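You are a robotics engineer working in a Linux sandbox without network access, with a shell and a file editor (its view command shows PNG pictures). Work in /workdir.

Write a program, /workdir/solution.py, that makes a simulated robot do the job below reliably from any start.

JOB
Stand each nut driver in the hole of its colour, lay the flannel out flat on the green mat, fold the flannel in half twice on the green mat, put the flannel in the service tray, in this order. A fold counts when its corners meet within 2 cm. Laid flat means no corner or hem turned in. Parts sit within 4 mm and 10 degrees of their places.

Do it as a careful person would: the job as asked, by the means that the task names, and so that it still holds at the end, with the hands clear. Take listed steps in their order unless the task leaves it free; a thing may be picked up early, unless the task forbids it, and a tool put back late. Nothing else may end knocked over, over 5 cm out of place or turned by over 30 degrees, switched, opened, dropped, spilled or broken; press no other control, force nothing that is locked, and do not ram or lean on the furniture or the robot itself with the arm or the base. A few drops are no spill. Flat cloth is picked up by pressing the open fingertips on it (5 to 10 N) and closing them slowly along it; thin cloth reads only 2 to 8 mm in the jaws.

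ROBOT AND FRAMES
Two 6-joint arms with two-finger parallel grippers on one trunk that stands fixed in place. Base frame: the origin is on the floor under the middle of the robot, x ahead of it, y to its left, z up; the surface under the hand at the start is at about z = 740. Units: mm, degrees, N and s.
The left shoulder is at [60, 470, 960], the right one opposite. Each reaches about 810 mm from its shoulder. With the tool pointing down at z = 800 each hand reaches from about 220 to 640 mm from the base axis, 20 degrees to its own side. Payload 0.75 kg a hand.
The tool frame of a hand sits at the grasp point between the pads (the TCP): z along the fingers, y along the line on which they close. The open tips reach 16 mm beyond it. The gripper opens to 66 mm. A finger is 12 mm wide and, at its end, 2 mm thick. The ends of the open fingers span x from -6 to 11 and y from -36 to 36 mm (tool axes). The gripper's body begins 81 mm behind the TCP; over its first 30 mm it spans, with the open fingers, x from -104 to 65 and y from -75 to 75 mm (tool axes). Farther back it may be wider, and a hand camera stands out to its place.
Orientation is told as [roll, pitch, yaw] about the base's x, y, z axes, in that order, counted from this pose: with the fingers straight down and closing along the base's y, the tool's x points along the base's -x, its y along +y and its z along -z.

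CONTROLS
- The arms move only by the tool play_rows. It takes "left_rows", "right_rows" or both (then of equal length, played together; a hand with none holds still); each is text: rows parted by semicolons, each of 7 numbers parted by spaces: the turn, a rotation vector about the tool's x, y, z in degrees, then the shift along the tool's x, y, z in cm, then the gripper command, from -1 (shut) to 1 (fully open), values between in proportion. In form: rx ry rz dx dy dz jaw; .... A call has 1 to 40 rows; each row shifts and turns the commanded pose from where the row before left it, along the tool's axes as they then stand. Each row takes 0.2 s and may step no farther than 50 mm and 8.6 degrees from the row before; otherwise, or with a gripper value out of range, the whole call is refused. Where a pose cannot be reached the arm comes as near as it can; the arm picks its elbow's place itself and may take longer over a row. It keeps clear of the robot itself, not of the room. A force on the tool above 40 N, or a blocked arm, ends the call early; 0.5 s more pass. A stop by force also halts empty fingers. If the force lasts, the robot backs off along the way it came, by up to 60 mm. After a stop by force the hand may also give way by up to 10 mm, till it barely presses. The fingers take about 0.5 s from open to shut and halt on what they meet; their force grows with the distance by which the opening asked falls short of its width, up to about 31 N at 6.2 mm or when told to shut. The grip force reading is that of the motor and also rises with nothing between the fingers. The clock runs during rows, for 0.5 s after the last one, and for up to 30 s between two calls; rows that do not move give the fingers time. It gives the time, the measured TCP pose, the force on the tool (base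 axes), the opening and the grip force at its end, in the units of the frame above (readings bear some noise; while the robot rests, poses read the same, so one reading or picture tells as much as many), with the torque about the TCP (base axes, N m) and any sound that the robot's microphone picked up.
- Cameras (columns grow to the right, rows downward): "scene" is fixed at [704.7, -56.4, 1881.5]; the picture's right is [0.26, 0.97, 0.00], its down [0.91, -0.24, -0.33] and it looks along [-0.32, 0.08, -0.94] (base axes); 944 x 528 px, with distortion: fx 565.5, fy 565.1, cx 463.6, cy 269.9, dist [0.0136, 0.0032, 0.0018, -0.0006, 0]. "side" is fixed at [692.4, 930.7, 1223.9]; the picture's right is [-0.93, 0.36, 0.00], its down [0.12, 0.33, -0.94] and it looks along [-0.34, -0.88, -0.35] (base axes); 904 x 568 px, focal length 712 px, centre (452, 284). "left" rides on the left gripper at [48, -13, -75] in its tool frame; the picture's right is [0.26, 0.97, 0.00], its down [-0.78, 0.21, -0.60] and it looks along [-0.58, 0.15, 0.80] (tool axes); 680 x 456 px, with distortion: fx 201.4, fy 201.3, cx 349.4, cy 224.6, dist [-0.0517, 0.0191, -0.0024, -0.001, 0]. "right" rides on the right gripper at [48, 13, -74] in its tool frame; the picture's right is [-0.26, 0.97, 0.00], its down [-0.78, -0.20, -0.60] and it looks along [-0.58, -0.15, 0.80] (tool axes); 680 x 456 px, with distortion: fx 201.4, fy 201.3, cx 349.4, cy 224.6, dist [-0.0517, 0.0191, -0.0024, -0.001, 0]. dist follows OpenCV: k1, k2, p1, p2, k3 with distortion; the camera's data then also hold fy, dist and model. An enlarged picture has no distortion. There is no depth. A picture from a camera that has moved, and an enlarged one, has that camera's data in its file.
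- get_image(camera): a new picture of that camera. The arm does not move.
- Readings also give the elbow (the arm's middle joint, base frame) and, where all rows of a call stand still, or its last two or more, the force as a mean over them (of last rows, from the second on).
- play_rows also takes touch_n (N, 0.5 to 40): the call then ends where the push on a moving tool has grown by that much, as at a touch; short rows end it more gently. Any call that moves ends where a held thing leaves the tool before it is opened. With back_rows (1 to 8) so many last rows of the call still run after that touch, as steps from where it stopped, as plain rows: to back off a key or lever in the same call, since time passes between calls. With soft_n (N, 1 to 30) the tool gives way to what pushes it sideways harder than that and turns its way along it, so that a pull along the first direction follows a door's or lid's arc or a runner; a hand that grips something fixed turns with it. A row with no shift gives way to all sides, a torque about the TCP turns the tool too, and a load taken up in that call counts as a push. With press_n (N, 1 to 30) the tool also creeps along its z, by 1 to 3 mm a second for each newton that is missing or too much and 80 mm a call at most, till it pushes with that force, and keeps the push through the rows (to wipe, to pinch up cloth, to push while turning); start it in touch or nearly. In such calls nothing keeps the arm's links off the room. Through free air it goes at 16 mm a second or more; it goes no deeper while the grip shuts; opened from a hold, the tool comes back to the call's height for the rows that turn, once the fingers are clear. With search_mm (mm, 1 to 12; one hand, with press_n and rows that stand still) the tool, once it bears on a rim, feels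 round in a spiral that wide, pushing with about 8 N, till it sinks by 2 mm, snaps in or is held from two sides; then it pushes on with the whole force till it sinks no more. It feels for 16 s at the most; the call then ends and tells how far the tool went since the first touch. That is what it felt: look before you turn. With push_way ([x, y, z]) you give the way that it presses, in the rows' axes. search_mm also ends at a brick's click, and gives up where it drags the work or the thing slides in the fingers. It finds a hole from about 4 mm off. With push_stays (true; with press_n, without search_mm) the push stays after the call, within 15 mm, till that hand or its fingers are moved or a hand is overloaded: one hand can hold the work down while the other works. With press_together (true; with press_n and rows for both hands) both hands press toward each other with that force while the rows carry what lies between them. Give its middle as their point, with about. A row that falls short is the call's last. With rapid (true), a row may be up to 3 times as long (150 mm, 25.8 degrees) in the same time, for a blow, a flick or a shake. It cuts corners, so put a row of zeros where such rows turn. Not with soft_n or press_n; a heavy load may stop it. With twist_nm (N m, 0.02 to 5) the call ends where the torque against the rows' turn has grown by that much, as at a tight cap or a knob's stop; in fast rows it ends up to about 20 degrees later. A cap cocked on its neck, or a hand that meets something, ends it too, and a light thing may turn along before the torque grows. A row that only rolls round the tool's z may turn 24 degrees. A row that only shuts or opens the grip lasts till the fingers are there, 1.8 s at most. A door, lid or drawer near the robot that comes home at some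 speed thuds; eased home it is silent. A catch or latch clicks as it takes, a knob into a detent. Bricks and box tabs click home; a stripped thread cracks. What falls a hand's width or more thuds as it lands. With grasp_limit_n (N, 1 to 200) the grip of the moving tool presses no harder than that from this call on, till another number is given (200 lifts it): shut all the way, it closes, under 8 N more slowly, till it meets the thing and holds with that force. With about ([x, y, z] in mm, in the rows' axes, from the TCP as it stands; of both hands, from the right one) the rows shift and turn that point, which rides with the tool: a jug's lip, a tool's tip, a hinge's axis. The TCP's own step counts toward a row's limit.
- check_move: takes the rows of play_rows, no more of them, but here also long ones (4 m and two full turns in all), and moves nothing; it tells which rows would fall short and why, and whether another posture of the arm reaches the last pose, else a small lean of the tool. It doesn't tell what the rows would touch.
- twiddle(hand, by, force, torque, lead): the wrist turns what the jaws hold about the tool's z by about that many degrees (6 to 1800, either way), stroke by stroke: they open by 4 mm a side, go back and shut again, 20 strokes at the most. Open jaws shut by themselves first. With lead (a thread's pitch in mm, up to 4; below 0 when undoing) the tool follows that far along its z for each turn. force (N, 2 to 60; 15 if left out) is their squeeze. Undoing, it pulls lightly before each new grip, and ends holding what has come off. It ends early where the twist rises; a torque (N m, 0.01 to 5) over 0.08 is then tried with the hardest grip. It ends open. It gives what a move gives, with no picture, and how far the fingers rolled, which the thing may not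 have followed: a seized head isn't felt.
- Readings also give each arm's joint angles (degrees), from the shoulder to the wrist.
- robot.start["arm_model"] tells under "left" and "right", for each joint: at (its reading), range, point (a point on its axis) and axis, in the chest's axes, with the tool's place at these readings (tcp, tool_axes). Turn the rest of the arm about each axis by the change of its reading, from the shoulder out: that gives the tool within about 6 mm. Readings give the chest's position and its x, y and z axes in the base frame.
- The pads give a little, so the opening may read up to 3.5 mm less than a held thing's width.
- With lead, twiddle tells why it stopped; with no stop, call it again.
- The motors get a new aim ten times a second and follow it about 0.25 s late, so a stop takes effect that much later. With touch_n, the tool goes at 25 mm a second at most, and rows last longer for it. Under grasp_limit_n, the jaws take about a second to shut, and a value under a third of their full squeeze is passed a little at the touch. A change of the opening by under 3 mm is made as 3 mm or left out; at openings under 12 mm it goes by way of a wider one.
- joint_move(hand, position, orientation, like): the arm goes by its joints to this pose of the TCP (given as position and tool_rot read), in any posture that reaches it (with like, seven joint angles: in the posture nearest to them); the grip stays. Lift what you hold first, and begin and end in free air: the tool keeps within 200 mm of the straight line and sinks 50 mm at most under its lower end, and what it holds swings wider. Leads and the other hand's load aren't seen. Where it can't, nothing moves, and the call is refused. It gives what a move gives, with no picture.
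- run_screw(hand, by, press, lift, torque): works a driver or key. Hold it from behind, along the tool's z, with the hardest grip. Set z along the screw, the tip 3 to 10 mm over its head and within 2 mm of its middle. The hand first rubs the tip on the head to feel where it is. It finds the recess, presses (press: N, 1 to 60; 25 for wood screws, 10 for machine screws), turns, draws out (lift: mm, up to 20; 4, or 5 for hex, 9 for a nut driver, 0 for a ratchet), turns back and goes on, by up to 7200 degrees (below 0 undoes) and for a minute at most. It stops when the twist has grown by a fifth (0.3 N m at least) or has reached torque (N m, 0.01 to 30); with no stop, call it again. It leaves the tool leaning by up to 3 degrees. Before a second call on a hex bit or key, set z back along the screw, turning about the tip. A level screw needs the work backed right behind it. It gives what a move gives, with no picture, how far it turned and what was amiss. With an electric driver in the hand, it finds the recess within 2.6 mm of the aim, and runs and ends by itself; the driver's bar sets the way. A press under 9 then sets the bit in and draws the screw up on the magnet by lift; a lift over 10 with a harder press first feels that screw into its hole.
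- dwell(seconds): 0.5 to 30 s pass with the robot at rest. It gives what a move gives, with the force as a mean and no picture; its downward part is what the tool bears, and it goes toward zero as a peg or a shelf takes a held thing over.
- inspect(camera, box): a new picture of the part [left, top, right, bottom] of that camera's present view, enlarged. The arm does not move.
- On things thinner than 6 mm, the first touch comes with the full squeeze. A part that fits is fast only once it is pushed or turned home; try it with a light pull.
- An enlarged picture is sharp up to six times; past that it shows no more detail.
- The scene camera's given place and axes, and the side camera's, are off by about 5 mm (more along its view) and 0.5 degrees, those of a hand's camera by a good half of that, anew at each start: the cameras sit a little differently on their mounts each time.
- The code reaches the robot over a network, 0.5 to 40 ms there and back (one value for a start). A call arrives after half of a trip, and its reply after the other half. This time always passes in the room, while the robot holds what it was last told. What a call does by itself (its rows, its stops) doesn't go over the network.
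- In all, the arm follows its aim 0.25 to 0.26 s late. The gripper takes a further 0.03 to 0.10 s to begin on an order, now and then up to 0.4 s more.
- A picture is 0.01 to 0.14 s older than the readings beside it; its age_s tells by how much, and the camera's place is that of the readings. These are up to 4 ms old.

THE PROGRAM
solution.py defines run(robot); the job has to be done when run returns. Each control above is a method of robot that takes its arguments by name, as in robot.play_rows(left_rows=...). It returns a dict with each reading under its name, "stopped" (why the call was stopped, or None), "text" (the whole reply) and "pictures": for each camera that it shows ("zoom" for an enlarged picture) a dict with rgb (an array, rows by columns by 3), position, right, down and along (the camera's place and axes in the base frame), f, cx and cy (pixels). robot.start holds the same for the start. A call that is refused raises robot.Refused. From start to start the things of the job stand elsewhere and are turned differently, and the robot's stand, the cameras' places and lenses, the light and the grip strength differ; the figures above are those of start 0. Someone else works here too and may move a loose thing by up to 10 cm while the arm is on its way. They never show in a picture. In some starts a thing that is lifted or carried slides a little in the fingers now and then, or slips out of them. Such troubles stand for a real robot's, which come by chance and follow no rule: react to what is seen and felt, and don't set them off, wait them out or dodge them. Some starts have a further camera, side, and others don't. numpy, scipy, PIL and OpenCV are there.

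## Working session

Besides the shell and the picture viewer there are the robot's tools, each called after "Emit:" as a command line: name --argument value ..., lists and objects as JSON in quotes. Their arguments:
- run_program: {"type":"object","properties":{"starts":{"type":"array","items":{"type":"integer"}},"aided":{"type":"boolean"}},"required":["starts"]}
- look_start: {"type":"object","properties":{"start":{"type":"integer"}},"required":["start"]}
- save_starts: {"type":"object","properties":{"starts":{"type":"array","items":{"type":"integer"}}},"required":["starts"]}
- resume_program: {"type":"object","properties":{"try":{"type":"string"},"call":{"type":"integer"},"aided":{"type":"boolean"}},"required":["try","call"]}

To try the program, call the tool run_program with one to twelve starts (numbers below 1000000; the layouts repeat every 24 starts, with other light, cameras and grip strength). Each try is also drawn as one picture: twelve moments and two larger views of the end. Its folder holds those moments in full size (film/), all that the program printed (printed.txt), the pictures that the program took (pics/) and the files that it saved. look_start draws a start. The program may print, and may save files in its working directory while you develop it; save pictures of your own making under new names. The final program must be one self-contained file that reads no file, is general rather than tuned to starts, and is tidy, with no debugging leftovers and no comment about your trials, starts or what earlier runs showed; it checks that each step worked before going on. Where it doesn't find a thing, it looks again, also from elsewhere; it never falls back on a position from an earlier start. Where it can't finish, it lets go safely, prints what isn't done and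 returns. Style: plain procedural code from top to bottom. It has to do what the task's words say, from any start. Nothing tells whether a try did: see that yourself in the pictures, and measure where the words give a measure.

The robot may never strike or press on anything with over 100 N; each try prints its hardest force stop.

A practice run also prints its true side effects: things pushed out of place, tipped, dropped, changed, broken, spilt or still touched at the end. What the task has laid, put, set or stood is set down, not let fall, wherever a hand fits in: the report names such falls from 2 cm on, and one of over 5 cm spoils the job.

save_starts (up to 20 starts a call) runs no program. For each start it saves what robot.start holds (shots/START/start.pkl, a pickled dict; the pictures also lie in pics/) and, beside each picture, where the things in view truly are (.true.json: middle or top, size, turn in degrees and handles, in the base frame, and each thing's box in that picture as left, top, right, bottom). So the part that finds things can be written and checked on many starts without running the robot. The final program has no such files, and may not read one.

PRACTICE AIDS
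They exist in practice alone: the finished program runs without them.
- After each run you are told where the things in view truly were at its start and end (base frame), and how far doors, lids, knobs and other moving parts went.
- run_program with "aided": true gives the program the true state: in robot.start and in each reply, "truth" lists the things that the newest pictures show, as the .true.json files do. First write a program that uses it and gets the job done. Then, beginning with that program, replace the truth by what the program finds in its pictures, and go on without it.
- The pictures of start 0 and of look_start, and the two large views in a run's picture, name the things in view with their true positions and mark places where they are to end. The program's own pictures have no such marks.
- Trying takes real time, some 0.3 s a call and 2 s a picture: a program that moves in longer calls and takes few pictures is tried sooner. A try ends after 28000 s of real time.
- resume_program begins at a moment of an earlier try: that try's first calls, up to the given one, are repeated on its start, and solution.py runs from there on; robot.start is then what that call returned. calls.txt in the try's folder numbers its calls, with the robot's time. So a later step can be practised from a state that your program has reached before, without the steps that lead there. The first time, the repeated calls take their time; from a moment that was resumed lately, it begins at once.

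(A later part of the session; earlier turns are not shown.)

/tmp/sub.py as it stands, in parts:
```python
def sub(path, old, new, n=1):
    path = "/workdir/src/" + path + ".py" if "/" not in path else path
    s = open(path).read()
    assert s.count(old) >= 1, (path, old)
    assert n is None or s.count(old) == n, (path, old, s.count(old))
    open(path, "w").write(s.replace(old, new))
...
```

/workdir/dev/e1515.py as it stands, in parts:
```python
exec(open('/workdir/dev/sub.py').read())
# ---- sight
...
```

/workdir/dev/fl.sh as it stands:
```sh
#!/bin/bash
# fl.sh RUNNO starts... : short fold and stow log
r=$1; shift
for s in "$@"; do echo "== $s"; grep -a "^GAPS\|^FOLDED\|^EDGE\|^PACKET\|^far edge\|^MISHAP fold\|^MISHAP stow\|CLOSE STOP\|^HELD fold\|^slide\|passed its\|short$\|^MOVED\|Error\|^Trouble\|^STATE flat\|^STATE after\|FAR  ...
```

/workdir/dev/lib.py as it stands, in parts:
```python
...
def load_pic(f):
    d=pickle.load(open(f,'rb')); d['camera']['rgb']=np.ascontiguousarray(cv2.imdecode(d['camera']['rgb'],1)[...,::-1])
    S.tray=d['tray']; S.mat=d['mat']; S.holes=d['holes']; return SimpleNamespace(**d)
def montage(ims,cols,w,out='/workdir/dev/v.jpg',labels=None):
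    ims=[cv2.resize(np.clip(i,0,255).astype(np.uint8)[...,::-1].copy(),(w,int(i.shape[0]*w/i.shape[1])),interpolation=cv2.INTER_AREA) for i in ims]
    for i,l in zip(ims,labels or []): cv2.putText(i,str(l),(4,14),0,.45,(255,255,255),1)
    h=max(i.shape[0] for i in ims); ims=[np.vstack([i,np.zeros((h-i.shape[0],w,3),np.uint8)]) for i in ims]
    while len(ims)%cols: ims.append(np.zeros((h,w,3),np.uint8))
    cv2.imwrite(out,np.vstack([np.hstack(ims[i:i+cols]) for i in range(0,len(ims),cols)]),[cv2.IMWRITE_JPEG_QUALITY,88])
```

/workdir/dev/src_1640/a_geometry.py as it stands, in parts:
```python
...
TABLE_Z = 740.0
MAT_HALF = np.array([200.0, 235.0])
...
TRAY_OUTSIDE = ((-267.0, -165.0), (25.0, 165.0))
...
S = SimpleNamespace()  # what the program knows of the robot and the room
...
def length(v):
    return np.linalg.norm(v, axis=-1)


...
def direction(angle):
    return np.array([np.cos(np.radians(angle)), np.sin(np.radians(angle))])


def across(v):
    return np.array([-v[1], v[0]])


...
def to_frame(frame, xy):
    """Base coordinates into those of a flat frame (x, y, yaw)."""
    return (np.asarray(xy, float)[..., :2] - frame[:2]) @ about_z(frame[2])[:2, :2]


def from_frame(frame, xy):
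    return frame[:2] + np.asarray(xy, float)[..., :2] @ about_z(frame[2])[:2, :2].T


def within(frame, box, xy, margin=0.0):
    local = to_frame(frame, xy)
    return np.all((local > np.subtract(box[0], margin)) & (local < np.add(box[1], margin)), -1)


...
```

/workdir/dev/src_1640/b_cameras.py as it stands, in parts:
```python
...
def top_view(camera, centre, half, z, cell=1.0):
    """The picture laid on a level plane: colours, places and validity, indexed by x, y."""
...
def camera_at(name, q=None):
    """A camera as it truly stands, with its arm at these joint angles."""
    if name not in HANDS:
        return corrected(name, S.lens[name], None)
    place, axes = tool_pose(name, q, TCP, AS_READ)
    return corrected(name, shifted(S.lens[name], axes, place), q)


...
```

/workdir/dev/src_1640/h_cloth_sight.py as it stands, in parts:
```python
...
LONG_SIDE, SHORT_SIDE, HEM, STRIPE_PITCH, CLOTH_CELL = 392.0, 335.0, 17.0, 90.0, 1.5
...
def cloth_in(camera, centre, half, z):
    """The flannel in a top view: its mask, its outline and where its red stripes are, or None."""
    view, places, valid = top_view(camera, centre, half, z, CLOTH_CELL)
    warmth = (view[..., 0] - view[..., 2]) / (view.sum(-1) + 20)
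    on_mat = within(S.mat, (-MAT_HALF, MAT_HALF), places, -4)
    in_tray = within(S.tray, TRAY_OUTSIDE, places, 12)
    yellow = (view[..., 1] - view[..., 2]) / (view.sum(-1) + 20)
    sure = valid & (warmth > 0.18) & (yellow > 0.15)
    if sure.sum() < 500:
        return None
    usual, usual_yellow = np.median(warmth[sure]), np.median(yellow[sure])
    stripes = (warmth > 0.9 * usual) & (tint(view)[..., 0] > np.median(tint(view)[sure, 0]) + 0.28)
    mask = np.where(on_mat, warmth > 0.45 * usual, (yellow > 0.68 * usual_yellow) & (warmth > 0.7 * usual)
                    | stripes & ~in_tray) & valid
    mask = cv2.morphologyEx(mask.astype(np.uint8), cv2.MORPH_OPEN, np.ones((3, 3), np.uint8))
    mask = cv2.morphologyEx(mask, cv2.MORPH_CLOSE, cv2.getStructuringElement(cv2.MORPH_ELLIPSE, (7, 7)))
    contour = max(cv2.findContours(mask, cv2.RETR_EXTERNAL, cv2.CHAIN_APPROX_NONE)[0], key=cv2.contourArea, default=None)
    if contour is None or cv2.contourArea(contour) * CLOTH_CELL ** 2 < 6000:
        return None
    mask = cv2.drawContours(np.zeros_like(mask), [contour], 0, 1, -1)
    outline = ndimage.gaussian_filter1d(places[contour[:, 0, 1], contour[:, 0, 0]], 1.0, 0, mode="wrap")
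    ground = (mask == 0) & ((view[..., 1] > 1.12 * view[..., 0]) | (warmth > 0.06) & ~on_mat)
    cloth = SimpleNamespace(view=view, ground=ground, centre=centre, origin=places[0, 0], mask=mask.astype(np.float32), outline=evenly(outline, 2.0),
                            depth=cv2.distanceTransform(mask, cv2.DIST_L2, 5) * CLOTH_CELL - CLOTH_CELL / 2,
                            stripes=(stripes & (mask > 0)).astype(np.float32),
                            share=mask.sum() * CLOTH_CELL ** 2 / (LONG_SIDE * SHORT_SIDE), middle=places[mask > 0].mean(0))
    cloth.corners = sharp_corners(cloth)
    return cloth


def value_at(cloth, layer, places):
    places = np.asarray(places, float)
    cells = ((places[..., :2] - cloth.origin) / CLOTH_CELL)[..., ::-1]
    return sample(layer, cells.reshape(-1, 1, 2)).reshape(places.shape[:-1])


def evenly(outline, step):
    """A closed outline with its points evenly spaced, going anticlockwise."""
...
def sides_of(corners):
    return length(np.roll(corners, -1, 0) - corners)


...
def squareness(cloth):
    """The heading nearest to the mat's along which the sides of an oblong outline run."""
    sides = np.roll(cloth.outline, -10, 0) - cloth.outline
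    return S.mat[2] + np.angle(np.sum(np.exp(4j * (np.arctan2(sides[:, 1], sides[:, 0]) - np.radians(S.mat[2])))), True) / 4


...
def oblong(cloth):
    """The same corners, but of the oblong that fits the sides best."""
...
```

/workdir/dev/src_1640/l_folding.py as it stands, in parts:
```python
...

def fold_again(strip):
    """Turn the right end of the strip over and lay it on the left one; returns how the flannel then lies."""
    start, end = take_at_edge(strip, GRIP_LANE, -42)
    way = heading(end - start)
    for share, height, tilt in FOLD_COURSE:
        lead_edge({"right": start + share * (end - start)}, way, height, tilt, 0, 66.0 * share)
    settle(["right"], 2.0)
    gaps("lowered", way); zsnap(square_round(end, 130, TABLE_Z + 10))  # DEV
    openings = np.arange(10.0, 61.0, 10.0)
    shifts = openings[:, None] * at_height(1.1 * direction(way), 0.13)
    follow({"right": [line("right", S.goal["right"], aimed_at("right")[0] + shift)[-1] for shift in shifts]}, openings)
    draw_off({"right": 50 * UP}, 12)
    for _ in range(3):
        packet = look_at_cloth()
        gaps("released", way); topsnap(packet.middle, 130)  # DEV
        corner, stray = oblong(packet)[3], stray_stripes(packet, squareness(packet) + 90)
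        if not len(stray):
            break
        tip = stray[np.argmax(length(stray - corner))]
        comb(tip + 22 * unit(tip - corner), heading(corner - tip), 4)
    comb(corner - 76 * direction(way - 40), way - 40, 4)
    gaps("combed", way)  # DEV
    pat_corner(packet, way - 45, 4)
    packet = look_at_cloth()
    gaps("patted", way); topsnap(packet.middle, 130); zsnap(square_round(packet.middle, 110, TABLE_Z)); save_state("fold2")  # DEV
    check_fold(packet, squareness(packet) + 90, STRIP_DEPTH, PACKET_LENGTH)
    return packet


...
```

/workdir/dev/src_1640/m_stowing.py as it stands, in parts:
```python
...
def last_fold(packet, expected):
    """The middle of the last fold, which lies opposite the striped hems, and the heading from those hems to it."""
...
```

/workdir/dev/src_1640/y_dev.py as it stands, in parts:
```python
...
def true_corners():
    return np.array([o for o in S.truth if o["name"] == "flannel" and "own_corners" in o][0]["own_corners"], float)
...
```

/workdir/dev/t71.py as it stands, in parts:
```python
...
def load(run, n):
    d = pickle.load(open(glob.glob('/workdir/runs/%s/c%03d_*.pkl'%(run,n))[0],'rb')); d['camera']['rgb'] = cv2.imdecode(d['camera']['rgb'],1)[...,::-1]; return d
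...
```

```bash
cd /workdir && cat dev/t70.py; python3 dev/t70.py 105; bash dev/fl.sh 105 110 103 109 | grep -av "^GAPS1\|^far\|^EDGE" | head -90
```

```text
import re, sys, ast, numpy as np
np.set_printoptions(precision=1, suppress=True, linewidth=200)
run = sys.argv[1]
import glob
for d in sorted(glob.glob('/workdir/runs/%s_start*' % run)):
    L = open(d + '/log.txt', errors='ignore').read().split('\n')
    for i, l in enumerate(L):
        if not l.startswith('GAPS2 lowered'): continue
        j = max(k for k in range(i) if L[k].startswith('HELD fold'))
        e = max(k for k in range(j) if L[k].startswith('EDGE'))
        tip = lambda k: np.array(re.search(r'\| r \[([^\]]*)\]', L[max(m for m in range(k) if L[m].startswith('[') and '| r ' in L[m])]).group(1).split(), float)
        tr = lambda k: np.array(ast.literal_eval(re.search(r'\[\[.*?\]\]', L[k]).group(0)), float)
        before = tr(max(k for k in range(e) if L[k].startswith('TRUTH')))
        after = [k for k in range(i, len(L)) if L[k].startswith('TOP')]
        pat = [k for k in range(i, len(L)) if L[k].startswith('GAPS2 patted')]
        if not pat: continue
        fin = tr(min(k for k in after if k > pat[0]))
        right = np.argsort(before[:, 1])[:2]; left = np.argsort(before[:, 1])[2:]
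        tips = [L[k] for k in range(e, i) if L[k].startswith('TIPS')]
        leads = [L[k] for k in range(j, i) if L[k].startswith('lead edge')]
        g, low = tip(j), tip(i)
        print(d[-3:], 'w', L[j].split()[2], L[e][:60].split()[1][:5], 'grip', g[1:], 'R', (before[right, 1] - g[1]), before[right, 2] - 740, 'held', tips[-1][5:20], '| low-left', (low[1] - before[left, 1]), 'z %.0f' % (low[2] - 740), 'leftmoved', fin[left, 1] - before[left, 1], 'top-low', fin[right, 1] - low[1], 'e', fin[right, 1] - fin[left, 1].mean(), leads[-1][-12:])
101 w 2.3 398.8 grip [-439.5  746.4] R [-16.5 -12.5] [-14. -18.] held [ 77 -21  -5] [ | low-left [-30.3 -32.3] z 21 leftmoved [-4. -5.] top-low [44.3 37.3] e [17.5 10.5] -15 (0, -15)
103 w 2.3 397.4 grip [-432.9  746.2] R [-21.1 -19.1] [-18.  -4.] held [ 72 -26 -13] [ | low-left [-28.2 -31.2] z 22 leftmoved [9. 8.] top-low [52.2 54.2] e [14. 16.] -15 (0, -15)
107 w 2.3 393.1 grip [-585.1  745.6] R [-16.9 -15.9] [-20. -12.] held [ 60 -31   0] [ | low-left [-28. -29.] z 22 leftmoved [1. 3.] top-low [65. 64.] e [34.5 33.5] -15 (0, -15)
108 w 11.5 392.7 grip [-485.6  745.3] R [-14.4  -3.4] [-23. -31.] held [ 59 -10 -34] [ | low-left [-26.3 -26.3] z 20 leftmoved [ 9. 11.] top-low [51.3 37.3] e [15.  1.] -15 (0, -14)
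109 w 9.8 396.5 grip [-390.3  743.7] R [-9.7 -0.7] [-10. -21.] held [ 73 -15 -17] [ | low-left [-31.2 -37.2] z 21 leftmoved [-6. -8.] top-low [42.2 36.2] e [15.  9.] -15 (0, -14)
110 w 12.2 393.1 grip [-234.4  747.1] R [-18.6 -14.6] [-13. -19.] held [ 75 -24 -10] [ | low-left [-25.1 -29.1] z 19 leftmoved [6. 5.] top-low [56.1 53.1] e [23.5 20.5] -15 (0, -35)
111 w 2.3 398.0 grip [-337.5  747.8] R [-12.5 -11.5] [-10.  -9.] held [ 74 -13  -4] [ | low-left [-28. -37.] z 23 leftmoved [10.  7.] top-low [42. 49.] e [1. 8.] -15 (0, -14)
114 w 2.6 398.0 grip [-534.   746.9] R [-21.  -3.] [-17. -32.] held [ 53  -8 -33] [ | low-left [-29.7 -32.7] z 22 leftmoved [2. 2.] top-low [52.7 41.7] e [19.5  8.5] -15 (0, -15)
114 w 2.4 397.9 grip [-535.   747.5] R [-17. -17.] [-15. -17.] held [ 71 -20 -17] [ | low-left [-37.3 -38.3] z 22 leftmoved [2. 4.] top-low [44.3 34.3] e [ 3.5 -6.5] -15 (0, -14)
116 w 2.5 397.7 grip [-540.9  744.8] R [-12.1 -11.1] [-18. -16.] held [ 69 -15  -9] [ | low-left [-33.4 -39.4] z 22 leftmoved [8. 6.] top-low [43.4 33.4] e [  0. -10.] -15 (0, -14)
== 110
STATE after0 t 62.0
short@217
STATE after1 t 291.3
slide [-130.9 -32.3] 0.0 ('right', ([425.4, 134.8]), 40)
FAR FROM COMMAND
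slide [40. 0.1] 0.0 ('right', ([483.2, 15.3]), 24)
slide [13.4 0. ] 0.0 ('right', ([522.6, 18.4]), 28)
slide [-15.6 -0. ] 0.0 ('right', ([298.4, 20.2]), 0)
STATE flat t 533.8
slide [15.7 40.7] 0.0 ('left', ([454.8, 141.5]), 0)
FOLDED? [397.2 167.7 390.8 163.5] [166.7 169. ] [393.1 167.9] share 0.5
slide [ 5.9 -102.1] 0.3 ('right', ([316.1, -74.3]), 0)
HELD fold 12.2 23.5
GAPS2 lowered [4, -2, 2] [-38, 5, 41] [-43, 10, 38] 3d 60 xy 48
GAPS2 released [-4, 2, 3] [-24, -1, 0] [-21, -4, 1] 3d 24 xy 24
GAPS2 combed [-4, 1, 3] [-25, -1, 0] [-22, -4, 1] 3d 25 xy 25
GAPS2 patted [-3, 1, 2] [-25, -2, 0] [-22, -5, 1] 3d 25 xy 25
FOLDED? [169.1 210.7 167.4 201. ] [202.5 207.7] [203.8 168.5] share 0.2
MISHAP fold the corners of a fold do not meet
slide [51.1 0.1] 0.0 ('right', ([482.9, 16.8]), 28)
STATE flat t 1196.3
slide [ 7.1 41.1] 0.0 ('left', ([435.7, 148.7]), 0)
FOLDED? [391.4 170.1 393.3 166.5] [166. 167.6] [394.5 167.5] share 0.5
slide [ 8.6 -104.1] 1.6 ('right', ([315.3, -72.3]), 0)
HELD fold 12.2 23.4
GAPS2 lowered [-1, -6, 2] [-49, 6, 29] [-54, 4, 26] 3d 60 xy 54
== 103
STATE after0 t 64.0
STATE after1 t 259.6
slide [-134.5 -18.3] 0.0 ('right', ([573.9, -34.4]), 28)
slide [36.9 0.1] 0.0 ('right', ([ 424.5, -288. ]), 0)
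slide [18.6 13.6] 0.0 ('right', ([438. , -44.9]), 4)
slide [21.9 0.1] 0.0 ('right', ([ 443. , -272.2]), 0)
slide [96.4 0.3] 0.0 ('right', ([ 604.3, -159.8]), 44)
slide [78.7 0.3] 0.0 ('right', ([ 627. , -151.6]), 48)
STATE flat t 680.2
slide [13.6 0. ] 0.0 ('right', ([ 524. , -160.6]), 0)
FOLDED? [398.2 169.6 391.5 168.9] [165.4 168.7] [397.5 166.8] share 0.5
slide [ 0.4 -106.8] 0.2 ('right', ([ 500.2, -268.3]), 0)
HELD fold 2.3 33.5
GAPS2 lowered [-2, -2, 1] [-12, 3, 45] [-31, 1, 50] 3d 59 xy 31
GAPS2 released [-1, 1, 12] [-15, 3, 0] [-16, 1, 1] 3d 19 xy 16
GAPS2 combed [-1, 1, 12] [-15, 3, 0] [-16, 1, 1] 3d 19 xy 16
GAPS2 patted [-2, 0, 11] [-15, 4, 0] [-17, 1, 1] 3d 18 xy 17
FOLDED? [168.5 198.7 166.5 200.7] [203.2 202.3] [201.4 167.8] share 0.2
STATE after2 t 891.1
PACKET [201.5 167.9] fold at [-86.8 -59.5] way -92 inside -313
GAPS2 look [-2, 0, 11] [-15, 4, 0] [-17, 1, 1] 3d 18 xy 17
slide [ 0.8 -224.5] 1.7 ('right', ([ 504.8, -150.6]), 0)
HELD fold 3.1 33.0
wall end [-160. -145.] 62.0
GAPS2 wall [1, -1, 11] [-14, -4, 0] [-14, -6, 1] 3d 19 xy 16
PACKET [189.1 166.7] fold at [-80.4 318.7] way 115 inside 66
GAPS2 look [0, -1, 11] [-14, 2, 0] [-15, 0, 1] 3d 19 xy 16
HELD fold 0.0 25.0
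PACKET [182. 166.2] fold at [-75.9 313.3] way 114 inside 60
GAPS2 look [1, -1, 12] [-14, 2, 0] [-15, 0, 1] 3d 19 xy 16
HELD fold 0.0 22.7
PACKET [168.6 173. ] fold at [-63.8 303.1] way 111 inside 50
GAPS2 look [1, -1, 12] [-15, 1, 0] [-15, -1, 1] 3d 19 xy 16
HELD fold 0.0 25.7
PACKET [169.3 172.8] fold at [-64.2 304.2] way 111 inside 51
GAPS2 look [1, -1, 12] [-15, 1, 0] [-15, -1, 1] 3d 19 xy 16
HELD fold 0.0 25.3
PACKET [170.6 173.8] fold at [-63. 310.6] way 109 inside 57
GAPS2 look [1, -1, 12] [-15, 1, 0] [-15, -1, 1] 3d 19 xy 16
HELD fold 0.0 24.2
PACKET [176.6 166.8] fold at [-71.1 309.3] way 112 inside 56
GAPS2 look [1, -1, 12] [-14, 2, 0] [-15, 0, 1] 3d 19 xy 16
HELD fold 0.0 24.1
PACKET [158.7 175.8] fold at [-55.8 303.7] way 106 inside 51
GAPS2 look [1, -1, 12] [-15, 0, 0] [-15, -2, 1] 3d 19 xy 16
HELD fold 0.0 26.4
PACKET [164.4 174.4] fold at [-60.3 301.2] way 109 inside 48
GAPS2 look [1, -1, 12] [-15, 1, 0] [-15, -1, 1] 3d 19 xy 16
HELD fold 0.0 23.4
PACKET [170.4 171.8] fold at [-65.1 304.4] way 111 inside 51
GAPS2 look [1, -1, 12] [-14, 1, 0] [-15, 0, 1] 3d 19 xy 16
HELD fold 0.0 22.5
PACKET [166.1 172.8] fold at [-62.1 301.7] way 110 inside 49
GAPS2 look [1, -1, 12] [-15, 1, 0] [-15, -1, 1] 3d 19 xy 16
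HELD fold 0.0 25.9
PACKET [171. 171.7] fold at [-65.8 305. ] way 112 inside 52
GAPS2 look [1, -1, 12] [-14, 1, 0] [-15, 0, 1] 3d 19 xy 16
HELD fold 0.0 22.5
== 109
STATE after0 t 60.8
STATE after1 t 268.9
slide [35. -0.2] 0.0 ('right', ([ 300.1, -272.5]), 0)
```

```bash
cd /workdir && cat dev/t73.py; ls runs/105_start103/pics | tail -12; ls runs/105_start103/pics | wc -l; tail -5 runs/105_start103/calls.txt | cut -c1-200; f=$(ls runs/105_start103/pics/*scene.json | tail -1); cat $f | head -c 700; cat dev/lib.py
```

```text
exec(open('/workdir/dev/lib.py').read())
import re, json
ims=[]
for s in (101,103,107,108,109,110,111,114,116):
    d='/workdir/runs/105_start%d/'%s; L=open(d+'log.txt',errors='ignore').read().split('\n')
    vars(S).update(pickle.load(open(d+'after0.pkl','rb')))
    for i in [k for k,l in enumerate(L) if l.startswith('GAPS2 lowered')]:
        t=float(re.match(r'\[ *\d+ +([\d.]+)',L[i-1]).group(1)); tip=np.array(re.search(r'\| r \[([^\]]*)\]',L[i-1]).group(1).split(),float)
        calls=[l.split() for l in open(d+'calls.txt')]
        n=[int(c[0]) for c in calls if c[3]=='get_image' and abs(float(c[1])-t)<0.25][0]
        f=glob.glob(d+'pics/%03d_scene.png'%n)
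        if not f: print('none',s,n); continue
        cam=dict(camera_at('scene')); cam['rgb']=cv2.imread(f[0])[...,::-1]
        v=top_view(cam,tip[:2]+[0,-70],150,752,0.7)[0]
        ims.append((v.astype(np.uint8),'%d'%s))
montage([i for i,_ in ims],6,315,labels=[l for _,l in ims])
792_scene.json
792_scene.png
794_zoom.json
794_zoom.png
797_zoom.json
797_zoom.png
798_scene.json
798_scene.png
800_zoom.json
800_zoom.png
801_scene.json
801_scene.png
472
751 1140.9 s inspect
752 1141.0 s get_image
753 1142.3 s play_rows
754 1143.7 s play_rows
755 1147.8 s play_rows
{"position": [793.1, -200.3, 1887.1], "right": [0.5665, 0.824, 0.0], "down": [0.7877, -0.5416, -0.2936], "along": [-0.242, 0.1664, -0.9559], "f": 487.8, "cx": 463.6, "cy": 269.9, "fy": 487.4, "dist": [0.0136, 0.0032, 0.0018, -0.0006, 0], "model": "radial", "age_s": 0.02}import glob, json, sys
import os; os.path.exists("/workdir/dev/v.jpg") and os.remove("/workdir/dev/v.jpg")
for f in sorted(glob.glob('/workdir/src/[a-y]_*.py')): exec(compile(open(f).read(), f, 'exec'))
np.set_printoptions(precision=1, suppress=True, linewidth=200)
def read_pose0(r,h): return np.array(r[h+'_position'],float), Rotation.from_euler('xyz',r[h+'_tool_rot'],degrees=True).as_matrix()@FINGERS_DOWN
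def blank(st):
    S.offset={h:np.zeros(6) for h in HANDS}; S.mount={n:np.zeros(6) for n in HANDS+('scene',)}
    S.scene_place=st['pictures']['scene']['position']; S.tray=None; S.work_centre=np.array([450.,0]); S.holes={}
    S.lens_place={}
    for h in HANDS:
        p,R=read_pose0(st,h); S.lens_place[h]=R.T@(st['pictures'][h]['position']-p)
def truth_of(s):
    tj=json.load(open(f'/workdir/shots/{s}/pics/000_scene.true.json'))['things']
    T=np.array([o for o in tj if o['name']=='service tray' and 'centre' in o][0]['centre']); return T,np.array([T[0]+27,T[1]-410,740.])
def blank(st):
    class R: start=st
    begin(R)

def load_pic(f):
    d=pickle.load(open(f,'rb')); d['camera']['rgb']=np.ascontiguousarray(cv2.imdecode(d['camera']['rgb'],1)[...,::-1])
    S.tray=d['tray']; S.mat=d['mat']; S.holes=d['holes']; return SimpleNamespace(**d)
def montage(ims,cols,w,out='/workdir/dev/v.jpg',labels=None):
    ims=[cv2.resize(np.clip(i,0,255).astype(np.uint8)[...,::-1].copy(),(w,int(i.shape[0]*w/i.shape[1])),interpolation=cv2.INTER_AREA) for i in ims]
    for i,l in zip(ims,labels or []): cv2.putText(i,str(l),(4,14),0,.45,(255,255,255),1)
    h=max(i.shape[0] for i in ims); ims=[np.vstack([i,np.zeros((h-i.shape[0],w,3),np.uint8)]) for i in ims]
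    while len(ims)%cols: ims.append(np.zeros((h,w,3),np.uint8))
    cv2.imwrite(out,np.vstack([np.hstack(ims[i:i+cols]) for i in range(0,len(ims),cols)]),[cv2.IMWRITE_JPEG_QUALITY,88])
```

```bash
cd /workdir && d=runs/105_start103; grep -c "get_image\|inspect" $d/calls.txt; ls $d/pics/*.png | sed 's/.*\///; s/_.*//' | sort -u | wc -l; cat > dev/t73.py <<'E'
exec(open('/workdir/dev/lib.py').read())
import re, json
ims=[]
for s in (101,103,107,108,109,110,111,114,116):
    d='/workdir/runs/105_start%d/'%s; L=open(d+'log.txt',errors='ignore').read().split('\n')
    vars(S).update(pickle.load(open(d+'after0.pkl','rb')))
    calls=[l.split() for l in open(d+'calls.txt')]
    shots=[c for c in calls if len(c)>3 and c[3] in('get_image','inspect')]
    files=sorted(f for f in glob.glob(d+'pics/*.png') if not os.path.basename(f).startswith('000'))
    print(s,len(shots),len(files))
    for i in [k for k,l in enumerate(L) if l.startswith('GAPS2 lowered')]:
        t=float(re.match(r'\[ *\d+ +([\d.]+)',L[i-1]).group(1)); tip=np.array(re.search(r'\| r \[([^\]]*)\]',L[i-1]).group(1).split(),float)
        n=[k for k,c in enumerate(shots) if c[3]=='get_image' and abs(float(c[1])-t)<0.25][0]
        f=files[n]; print(f)
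        cam=dict(camera_at('scene')); cam['rgb']=cv2.imread(f)[...,::-1]
        v=top_view(cam,tip[:2]+[0,-70],150,752,0.7)[0]
        ims.append((v.astype(np.uint8),'%d'%s))
montage([i for i,_ in ims],6,315,labels=[l for _,l in ims])
E
python3 dev/t73.py | tail -22
```

```text
232
233
101 136 136
/workdir/runs/105_start101/pics/482_scene.png
103 232 232
/workdir/runs/105_start103/pics/584_scene.png
107 203 203
/workdir/runs/105_start107/pics/379_scene.png
108 190 190
/workdir/runs/105_start108/pics/539_scene.png
109 162 162
/workdir/runs/105_start109/pics/504_scene.png
110 225 225
/workdir/runs/105_start110/pics/475_scene.png
/workdir/runs/105_start110/pics/884_scene.png
111 211 211
/workdir/runs/105_start111/pics/572_scene.png
114 240 240
/workdir/runs/105_start114/pics/509_scene.png
/workdir/runs/105_start114/pics/840_scene.png
116 229 229
/workdir/runs/105_start116/pics/812_scene.png
```

View /workdir/dev/v.jpg

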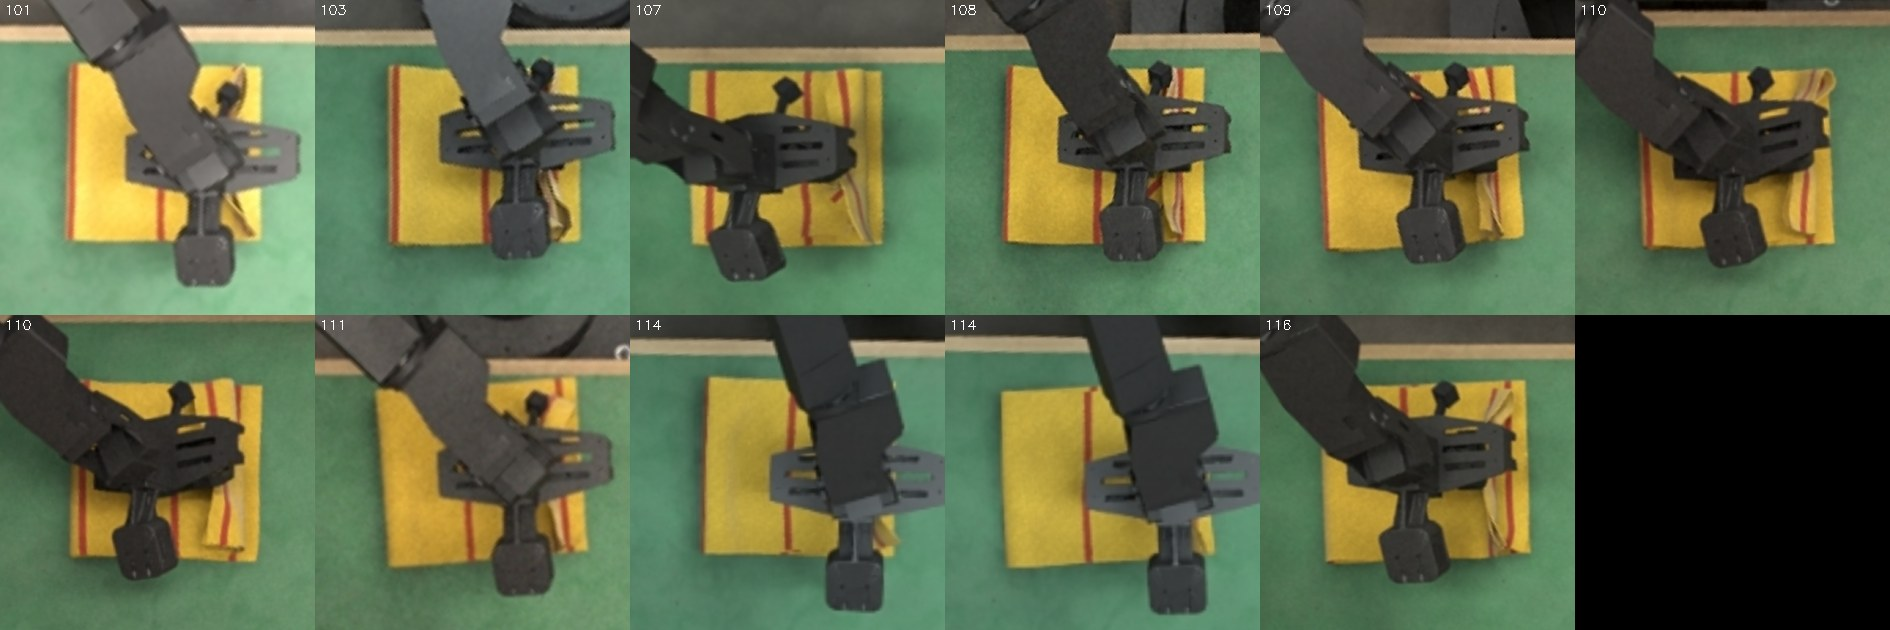

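```bash
cd /workdir && cat > dev/e1.py <<'E'
exec(open('/workdir/dev/sub.py').read())
f='/workdir/src/h_cloth_sight.py'
sub(f,'''    in_tray = within(S.tray, TRAY_OUTSIDE, places, 12)
''','''    by_drivers = within(S.tray, ((-55, -190), (40, 250)), places)
''')
sub(f,'''    mask = np.where(on_mat, warmth > 0.45 * usual, (yellow > 0.68 * usual_yellow) & (warmth > 0.7 * usual)
                    | stripes & ~in_tray) & valid
    mask = cv2.morphologyEx(mask.astype(np.uint8), cv2.MORPH_OPEN, np.ones((3, 3), np.uint8))
    mask = cv2.morphologyEx(mask, cv2.MORPH_CLOSE, cv2.getStructuringElement(cv2.MORPH_ELLIPSE, (7, 7)))
''','''    coloured = np.where(on_mat, warmth > 0.45 * usual, (yellow > 0.68 * usual_yellow) & (warmth > 0.7 * usual)
                        | stripes & ~by_drivers) & valid
    coloured = cv2.morphologyEx(coloured.astype(np.uint8), cv2.MORPH_OPEN, np.ones((3, 3), np.uint8))
    mask = cv2.morphologyEx(coloured, cv2.MORPH_CLOSE, cv2.getStructuringElement(cv2.MORPH_ELLIPSE, (7, 7)))
''')
sub(f,'''    ground = (mask == 0) & ((view[..., 1] > 1.12 * view[..., 0]) | (warmth > 0.06) & ~on_mat)
    cloth = SimpleNamespace(view=view, ground=ground, centre=centre, origin=places[0, 0], mask=mask.astype(np.float32), outline=evenly(outline, 2.0),
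''','''    ground = (mask == 0) & ((view[..., 1] > 1.12 * view[..., 0]) | (warmth > 0.06) & ~on_mat)
    cloth = SimpleNamespace(centre=centre, origin=places[0, 0], outline=evenly(outline, 2.0), mask=mask.astype(np.float32),
                            ground=ground.astype(np.float32), coloured=coloured.astype(np.float32),
                            view=view,  # DEV
''')
f='/workdir/src/l_folding.py'
sub(f,'''def fold_again(strip):''','''def lower_half(end, way):
    """While the upper half is led along a heading, the length of the lower one; None where the arm hides an end."""
    cloth, steps = cloth_on_table(), np.arange(-240.0, 110.0)
    if cloth is None:
        return None
    lanes = end + np.arange(-70, 71, 3)[:, None, None] * across(direction(way)) + steps[:, None] * direction(way)
    seen, bare = (value_at(cloth, layer, lanes) > 0.5 for layer in (cloth.coloured, cloth.ground))
    ends = []
    for sign in (1, -1):
        first = np.argmax(seen[:, ::sign], 1)
        clear = (first > 8) & np.array([row[i - 8:i - 3].all() for row, i in zip(bare[:, ::sign], first)])
        ends.append(steps[::sign][first[clear]])
    log("LOWER", [(len(each), np.percentile(each, [10, 50, 90])) for each in ends if len(each)])  # DEV
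    return np.median(ends[1]) - np.median(ends[0]) if min(map(len, ends)) > 3 else None


def fold_again(strip):''')
E
python3 dev/e1.py; grep -n "\.view\|\.ground" src/*.py | grep -v "^src/y_"; grep -n "def within" -A8 src/a_geometry.py; grep -n "def take_close_up" -A22 src/b_cameras.py
cat > dev/t74.py <<'E'
exec(open('/workdir/dev/lib.py').read())
log=print
import re, json
es=dict(zip([101,103,107,108,109,110,1100,111,114,1140,116],[14,15,34,8,12,22,0,4.5,14,-1.5,-5]))
for s in (101,103,107,108,109,110,111,114,116):
    d='/workdir/runs/105_start%d/'%s; L=open(d+'log.txt',errors='ignore').read().split('\n')
    vars(S).update(pickle.load(open(d+'after0.pkl','rb')))
    calls=[l.split() for l in open(d+'calls.txt')]
    shots=[c for c in calls if len(c)>3 and c[3] in('get_image','inspect')]
    files=sorted(f for f in glob.glob(d+'pics/*.png') if not os.path.basename(f).startswith('000'))
    for j,i in enumerate([k for k,l in enumerate(L) if l.startswith('GAPS2 lowered')]):
        t=float(re.match(r'\[ *\d+ +([\d.]+)',L[i-1]).group(1)); tip=np.array(re.search(r'\| r \[([^\]]*)\]',L[i-1]).group(1).split(),float)
        n=[k for k,c in enumerate(shots) if c[3]=='get_image' and abs(float(c[1])-t)<0.25][0]
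        cam=dict(camera_at('scene')); cam['rgb']=cv2.imread(files[n])[...,::-1]
        cloth_on_table=lambda: cloth_in(cam,S.mat[:2],MAT_HALF+130,TABLE_Z+3)
        print(s,'e',es[s*10**j],lower_half(tip[:2],S.mat[2]+90))
E
python3 dev/t74.py
```

```text
src/c_landmarks.py:228:                seen.view.rings[colour] = seen.ray
src/h_cloth_sight.py:186:    bare = ndimage.binary_erosion(cloth.ground, iterations=5)
src/l_folding.py:199:    seen, bare = (value_at(cloth, layer, lanes) > 0.5 for layer in (cloth.coloured, cloth.ground))
108:def within(frame, box, xy, margin=0.0):
109-    local = to_frame(frame, xy)
110-    return np.all((local > np.subtract(box[0], margin)) & (local < np.add(box[1], margin)), -1)
111-
112-
113-# ---------------------------------------------------------------- kinematics
114-# An arm's model holds six offsets of its joints, the shift of its base and the base's tilt.
115-# Without one, the fitted model is meant; AS_READ gives the pose that the robot reports.
116-
97:def take_close_up(name, points):
98-    """An enlarged picture that holds these points, as far as the camera sees them."""
99-    camera = camera_at(name, S.reading.get(name))
100-    size = np.array(camera["rgb"].shape[1::-1], float)
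101-    pixels = np.clip(project(camera, points), 0, size)
102-    low, high = pixels.min(0), pixels.max(0)
103-    half = np.maximum((high - low) / 2, size / 14)
104-    middle = np.clip((low + high) / 2, half, size - half)
105-    box = [int(round(v)) for v in np.r_[middle - half, middle + half]]
106-    reply = S.robot.inspect(camera=name, box=box)
107-    S.truth = reply.get("truth")  # DEV
108-    record(name + "z", corrected(name, reply["pictures"]["zoom"], S.reading.get(name)))  # DEV
109-    return corrected(name, reply["pictures"]["zoom"], S.reading.get(name))
110-
111-
112-def square_round(centre, half, z):
113-    return at_height(centre[:2] + half * np.array([[-1, -1], [1, -1], [1, 1], [-1, 1]]), z)
114-
115-
LOWER [(45, array([-157., -157., -155.])), (25, array([28., 29., 30.]))]
101 e 14 186.0
LOWER [(47, array([-150., -150., -150.])), (27, array([32., 33., 34.]))]
103 e 15 183.0
LOWER [(24, array([-168., -167., -165.])), (47, array([17., 17., 18.]))]
107 e 34 184.0
LOWER [(47, array([-166., -164., -162.])), (28, array([27., 27., 28.]))]
108 e 8 191.0
LOWER [(43, array([-167., -164., -162.])), (31, array([22., 27., 32.]))]
109 e 12 191.0
110 e 22 None
LOWER [(28, array([-154., -154., -153.])), (47, array([28., 29., 31.]))]
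110 e 0 183.0
LOWER [(47, array([-162., -158., -153.])), (29, array([32., 39., 41.]))]
111 e 4.5 197.0
LOWER [(47, array([-150., -150., -149.])), (10, array([33.9, 34. , 37. ]))]
114 e 14 184.0
LOWER [(47, array([-167., -165., -162.])), (10, array([35.9, 38. , 40. ]))]
114 e -1.5 203.0
LOWER [(31, array([-163., -163., -161.])), (47, array([32., 35., 35.]))]
116 e -5 198.0
```

```bash
cd /workdir && cat > dev/t75.py <<'E'
exec(open('/workdir/dev/lib.py').read())
log=lambda *a:None
import re, json, ast
run=sys.argv[1]; ims=[]
for d in sorted(glob.glob('/workdir/runs/%s_start*/'%run)):
    L=open(d+'log.txt',errors='ignore').read().split('\n')
    for i in [k for k,l in enumerate(L) if l.startswith('GAPS2 patted')]:
        name=[l.split()[1] for l in L[:i] if l.startswith('   pic')][-1]
        e=max(k for k in range(i) if L[k].startswith('EDGE'))
        before=np.array(ast.literal_eval(re.search(r'\[\[.*?\]\]',L[max(k for k in range(e) if L[k].startswith('TRUTH'))]).group(0)),float)
        right=np.argsort(before[:,1])[:2]; left=np.argsort(before[:,1])[2:]
        p=load_pic(d+name+'.pkl'); S.truth=p.truth; c=true_corners()
        cl=cloth_in(p.camera,S.mat[:2],MAT_HALF+130,TABLE_Z+3); way=squareness(cl)+90; o=oblong(cl); a=direction(way)
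        lanes=o[2]+np.array([15,50,83,116,150])[:,None,None]*across(a)+np.arange(-20,240,.5)[:,None]*a
        m=value_at(cl,cl.mask,lanes)>.5; st=value_at(cl,cl.stripes,lanes); s=np.arange(-20,240,.5)
        nose=s[np.argmax(m,1)]; hem=s[::-1][np.argmax(m[:,::-1],1)]
        w=st*((s>60)&(s<140)); stripe=w@s/w.sum(1)
        print(d[-4:-1],'nose',nose,'len',hem-nose,'stripe',stripe-nose,'top',(c[right,:2]-o[2])@a-nose[0],'bot',(c[left,:2]-o[2])@a-nose[0],'z',c[right,2]-740,c[left,2]-740,'3d %.0f'%length(c[:,None]-c).max())
        ims.append(top_view(p.camera,cl.middle,125,745,0.7)[0])
montage(ims,5,360)
E
python3 dev/t75.py 105
```

```text
101 nose [-1.  -1.  -0.5 -0.5 -0.5] len [204.  204.  205.  203.5 202. ] stripe [93.7 93.  93.4 94.2 95.3] top [206.8 199.7] bot [188.7 189.7] z [1. 7.] [1. 3.] 3d 18
103 nose [-0.5  0.  -1.  -0.5 -1. ] len [200.5 203.5 205.  204.  202. ] stripe [95.8 93.6 95.2 94.5 95.6] top [196.7 198.7] bot [181.7 183.6] z [12.  1.] [2. 1.] 3d 18
107 nose [ 2.  -0.5  0.  -1.  -0.5] len [218.5 220.  220.  221.5 220. ] stripe [109.1 112.2 112.2 112.9 112.2] top [216.9 215.8] bot [180.8 183.8] z [3. 1.] [1. 2.] 3d 37
108 nose [-2.5 -2.  -1.   1.   1.5] len [210.  208.5 206.5 202.  201. ] stripe [90.7 91.3 91.2 90.5 92.9] top [206.6 192.5] bot [190.3 192.3] z [ 2. 14.] [1. 3.] 3d 18
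109 nose [-0.5 -1.   0.  -0.5  0. ] len [204. 204. 204. 204. 203.] stripe [94.7 95.4 94.5 95.1 95.5] top [206.6 200.4] bot [189.6 193.8] z [ 1. 14.] [2. 1.] 3d 17
110 nose [-2.  -0.5 -1.   0.   0. ] len [208.5 205.5 205.5 204.5 202.5] stripe [101.1  98.2  97.6  96.2  96. ] top [205.8 202.9] bot [180.6 183.4] z [1. 3.] [1. 2.] 3d 25
111 nose [-1.  -0.5  0.  -1.  -0.5] len [204.5 205.  204.5 201.5 197. ] stripe [82.7 82.3 82.8 84.3 85.9] top [196.7 204.3] bot [193.4 199. ] z [4. 5.] [3. 1.] 3d 11
114 nose [-1.  -0.5 -1.  -0.5  0.5] len [202.  202.  202.  200.5 197.5] stripe [83.7 82.4 83.7 85.4 84.5] top [203.3 192.3] bot [182.4 185.4] z [ 1. 12.] [1. 2.] 3d 21
114 nose [-1.  -0.5 -0.5 -0.5  1.5] len [202.5 202.  201.  199.5 197.5] stripe [80.7 80.4 82.3 84.1 83.8] top [203.7 193.6] bot [198.7 201.6] z [5. 6.] [1. 3.] 3d 10
116 nose [ 0.   0.5 -0.5 -1.5 -1. ] len [199.5 199.  200.5 200.5 200.5] stripe [76.1 77.7 79.3 82.4 81. ] top [200.5 190.4] bot [198.5 202.5] z [4. 7.] [3. 1.] 3d 15
```

View /workdir/dev/v.jpg

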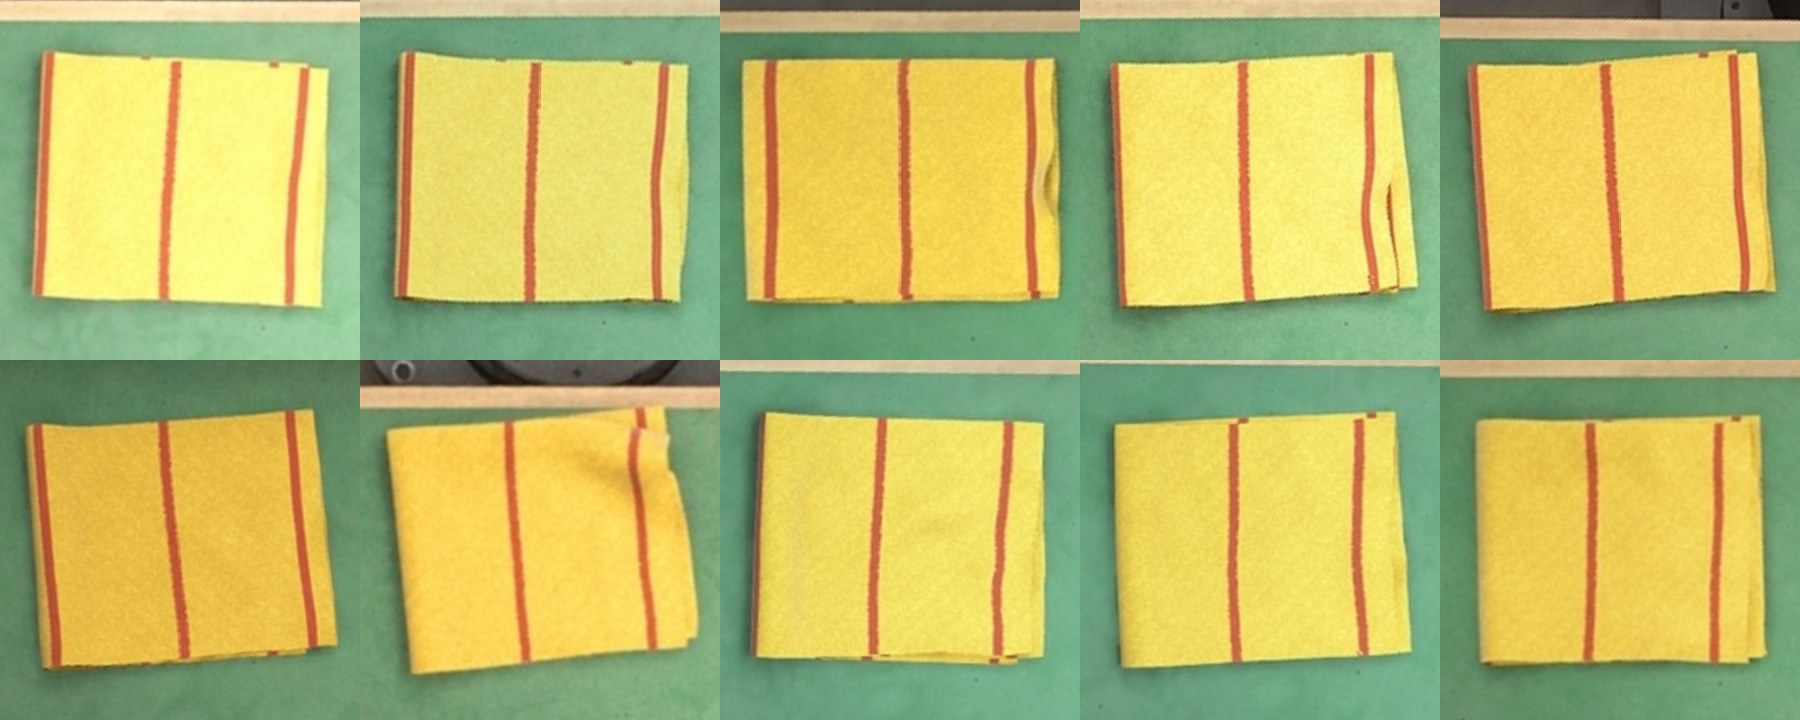

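```bash
cd /workdir && for s in 101 103 109 111 114 116 108; do echo == $s; grep -a -A400 "^wall end" runs/105_start$s/log.txt | grep -a "^wall end\|^PACKET\|GAPS2 wall" | head -3 | cut -c1-120; done; PATS='h*.jpg v*.jpg'; ls runs/105_start103 | grep "^[hv]1[12]" | head -30; cat dev/pick.py
```

```text
== 101
wall end [-160. -145.] 62.0
GAPS2 wall [10, 0, 6] [18, 0, 0] [2, -1, 2] 3d 18 xy 18
PACKET [131.1 168.4] fold at [-52.3 251.5] way 96 inside -2
== 103
wall end [-160. -145.] 62.0
GAPS2 wall [1, -1, 11] [-14, -4, 0] [-14, -6, 1] 3d 19 xy 16
PACKET [189.1 166.7] fold at [-80.4 318.7] way 115 inside 66
== 109
wall end [-160. -145.] 62.0
GAPS2 wall [2, -6, 13] [10, -5, 0] [-4, -3, 1] 3d 15 xy 14
PACKET [184.8 171.3] fold at [-63.2 308. ] way 92 inside 55
== 111
== 114
wall end [-160. -145.] 62.0
GAPS2 wall [-6, -2, 5] [4, -1, 4] [2, -2, 2] 3d 10 xy 10
== 116
wall end [-160. -145.] 62.0
GAPS2 wall [-11, -5, 6] [-1, -1, 3] [-3, 1, 2] 3d 13 xy 12
== 108
h112_right.jpg
h113_940.jpg
h113_right.jpg
h116_left.jpg
h117_left.jpg
h120_left.jpg
h121_left.jpg
h124_left.jpg
h125_left.jpg
h128_left.jpg
h129_left.jpg
v110.jpg
v114.jpg
v118.jpg
v122.jpg
v126.jpg
# pick.py cols w RUN_start:lo-hi ... : all saved pictures with counts in these ranges
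exec(open('/workdir/dev/lib.py').read())
cols,w=int(sys.argv[1]),int(sys.argv[2]); ims=[]; box=eval(os.environ.get('BOX','None'))
for a in sys.argv[3:]:
    r,rng=a.split(':'); lo,hi=map(int,rng.split('-')); d='/workdir/runs/%s_start%s/'%tuple(r.split('_'))
    fs=sorted([f for p in os.environ.get('PATS','s*_*.jpg v*.jpg h*.jpg').split() for f in glob.glob(d+p) if lo<=int(os.path.basename(f)[1:4])<=hi],key=lambda f:(int(os.path.basename(f)[1:4]),os.path.basename(f)[0]!='v',f))
    for f in fs:
        i=cv2.imread(f)[...,::-1]; n=os.path.basename(f)
        i=i[65:-65,65:-50] if n[0]=='v' else i if n[0]=='h' else i[box[1]:box[3],box[0]:box[2]] if box else i[:450,180:700]
        ims.append((i,r[4:]+' '+n[:8]))
montage([i for i,_ in ims],cols,w,labels=[l for _,l in ims])
```

```bash
cd /workdir && PATS='v*.jpg h113_940.jpg' python3 dev/pick.py 5 360 105_103:113-114; cp dev/v.jpg dev/v1.jpg; cat dev/cc.py; python3 - <<'E'
exec(open('/workdir/dev/lib.py').read())
log=lambda *a:None
ims=[]
for s in (101,103,109,114,116):
    d='/workdir/runs/105_start%d/'%s; L=open(d+'log.txt',errors='ignore').read().split('\n')
    i=[k for k,l in enumerate(L) if l.startswith('wall end')][0]
    names=[l.split()[1] for l in L[i:] if l.startswith('   pic') and 'scenez' in l]
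    if not names: continue
    p=load_pic(d+names[0]+'.pkl'); mid=from_frame(S.mat,[0,200])
    cl=cloth_in(p.camera,mid,MAT_HALF+130,TABLE_Z+3); fold,way=last_fold(cl,90)
    print(s,sides_of(oblong(cl)),to_frame(S.tray,fold),way)
    im=cl.view.copy(); cell=lambda p: tuple(int(round(v)) for v in ((np.asarray(p)[:2]-cl.origin)/CLOTH_CELL)[::-1])
    for q in cl.outline[::2]: cv2.circle(im,cell(q),0,(255,0,255),-1)
    for q in oblong(cl): cv2.circle(im,cell(q),3,(0,0,255),1)
    ims.append(im[60:330,120:480])
montage(ims,3,600)
E
```

```text
# cc.py cols w RUN_start:n,n,n ... : saved close-ups as they were taken
exec(open('/workdir/dev/lib.py').read())
cols,w=int(sys.argv[1]),int(sys.argv[2]); ims=[]
for a in sys.argv[3:]:
    r,ns=a.split(':'); d='/workdir/runs/%s_start%s/'%tuple(r.split('_'))
    for n in ns.split(','):
        for f in glob.glob(d+'c%03d_*.pkl'%int(n)):
            c=pickle.load(open(f,'rb'))['camera']; i=cv2.imdecode(c['rgb'],1)[...,::-1]; ims.append((i,r[4:]+' '+os.path.basename(f)[:9]))
montage([i for i,_ in ims],cols,w,labels=[l for _,l in ims])
101 [132.3 168.9 132.3 168.9] [-146. -158.] 95.6822014701952
103 [191.8 167.  191.8 167. ] [-175.5  -89.5] 114.89481556557688
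109 [187.3 171.4 187.3 171.4] [-157.7 -100.2] 92.652570738462
114 [172.8 168.7 172.8 168.7] [-160.1 -115.9] 93.26738656879462
116 [172.3 172.7 172.3 172.7] [-164.7 -119.5] 97.89272319333189
```

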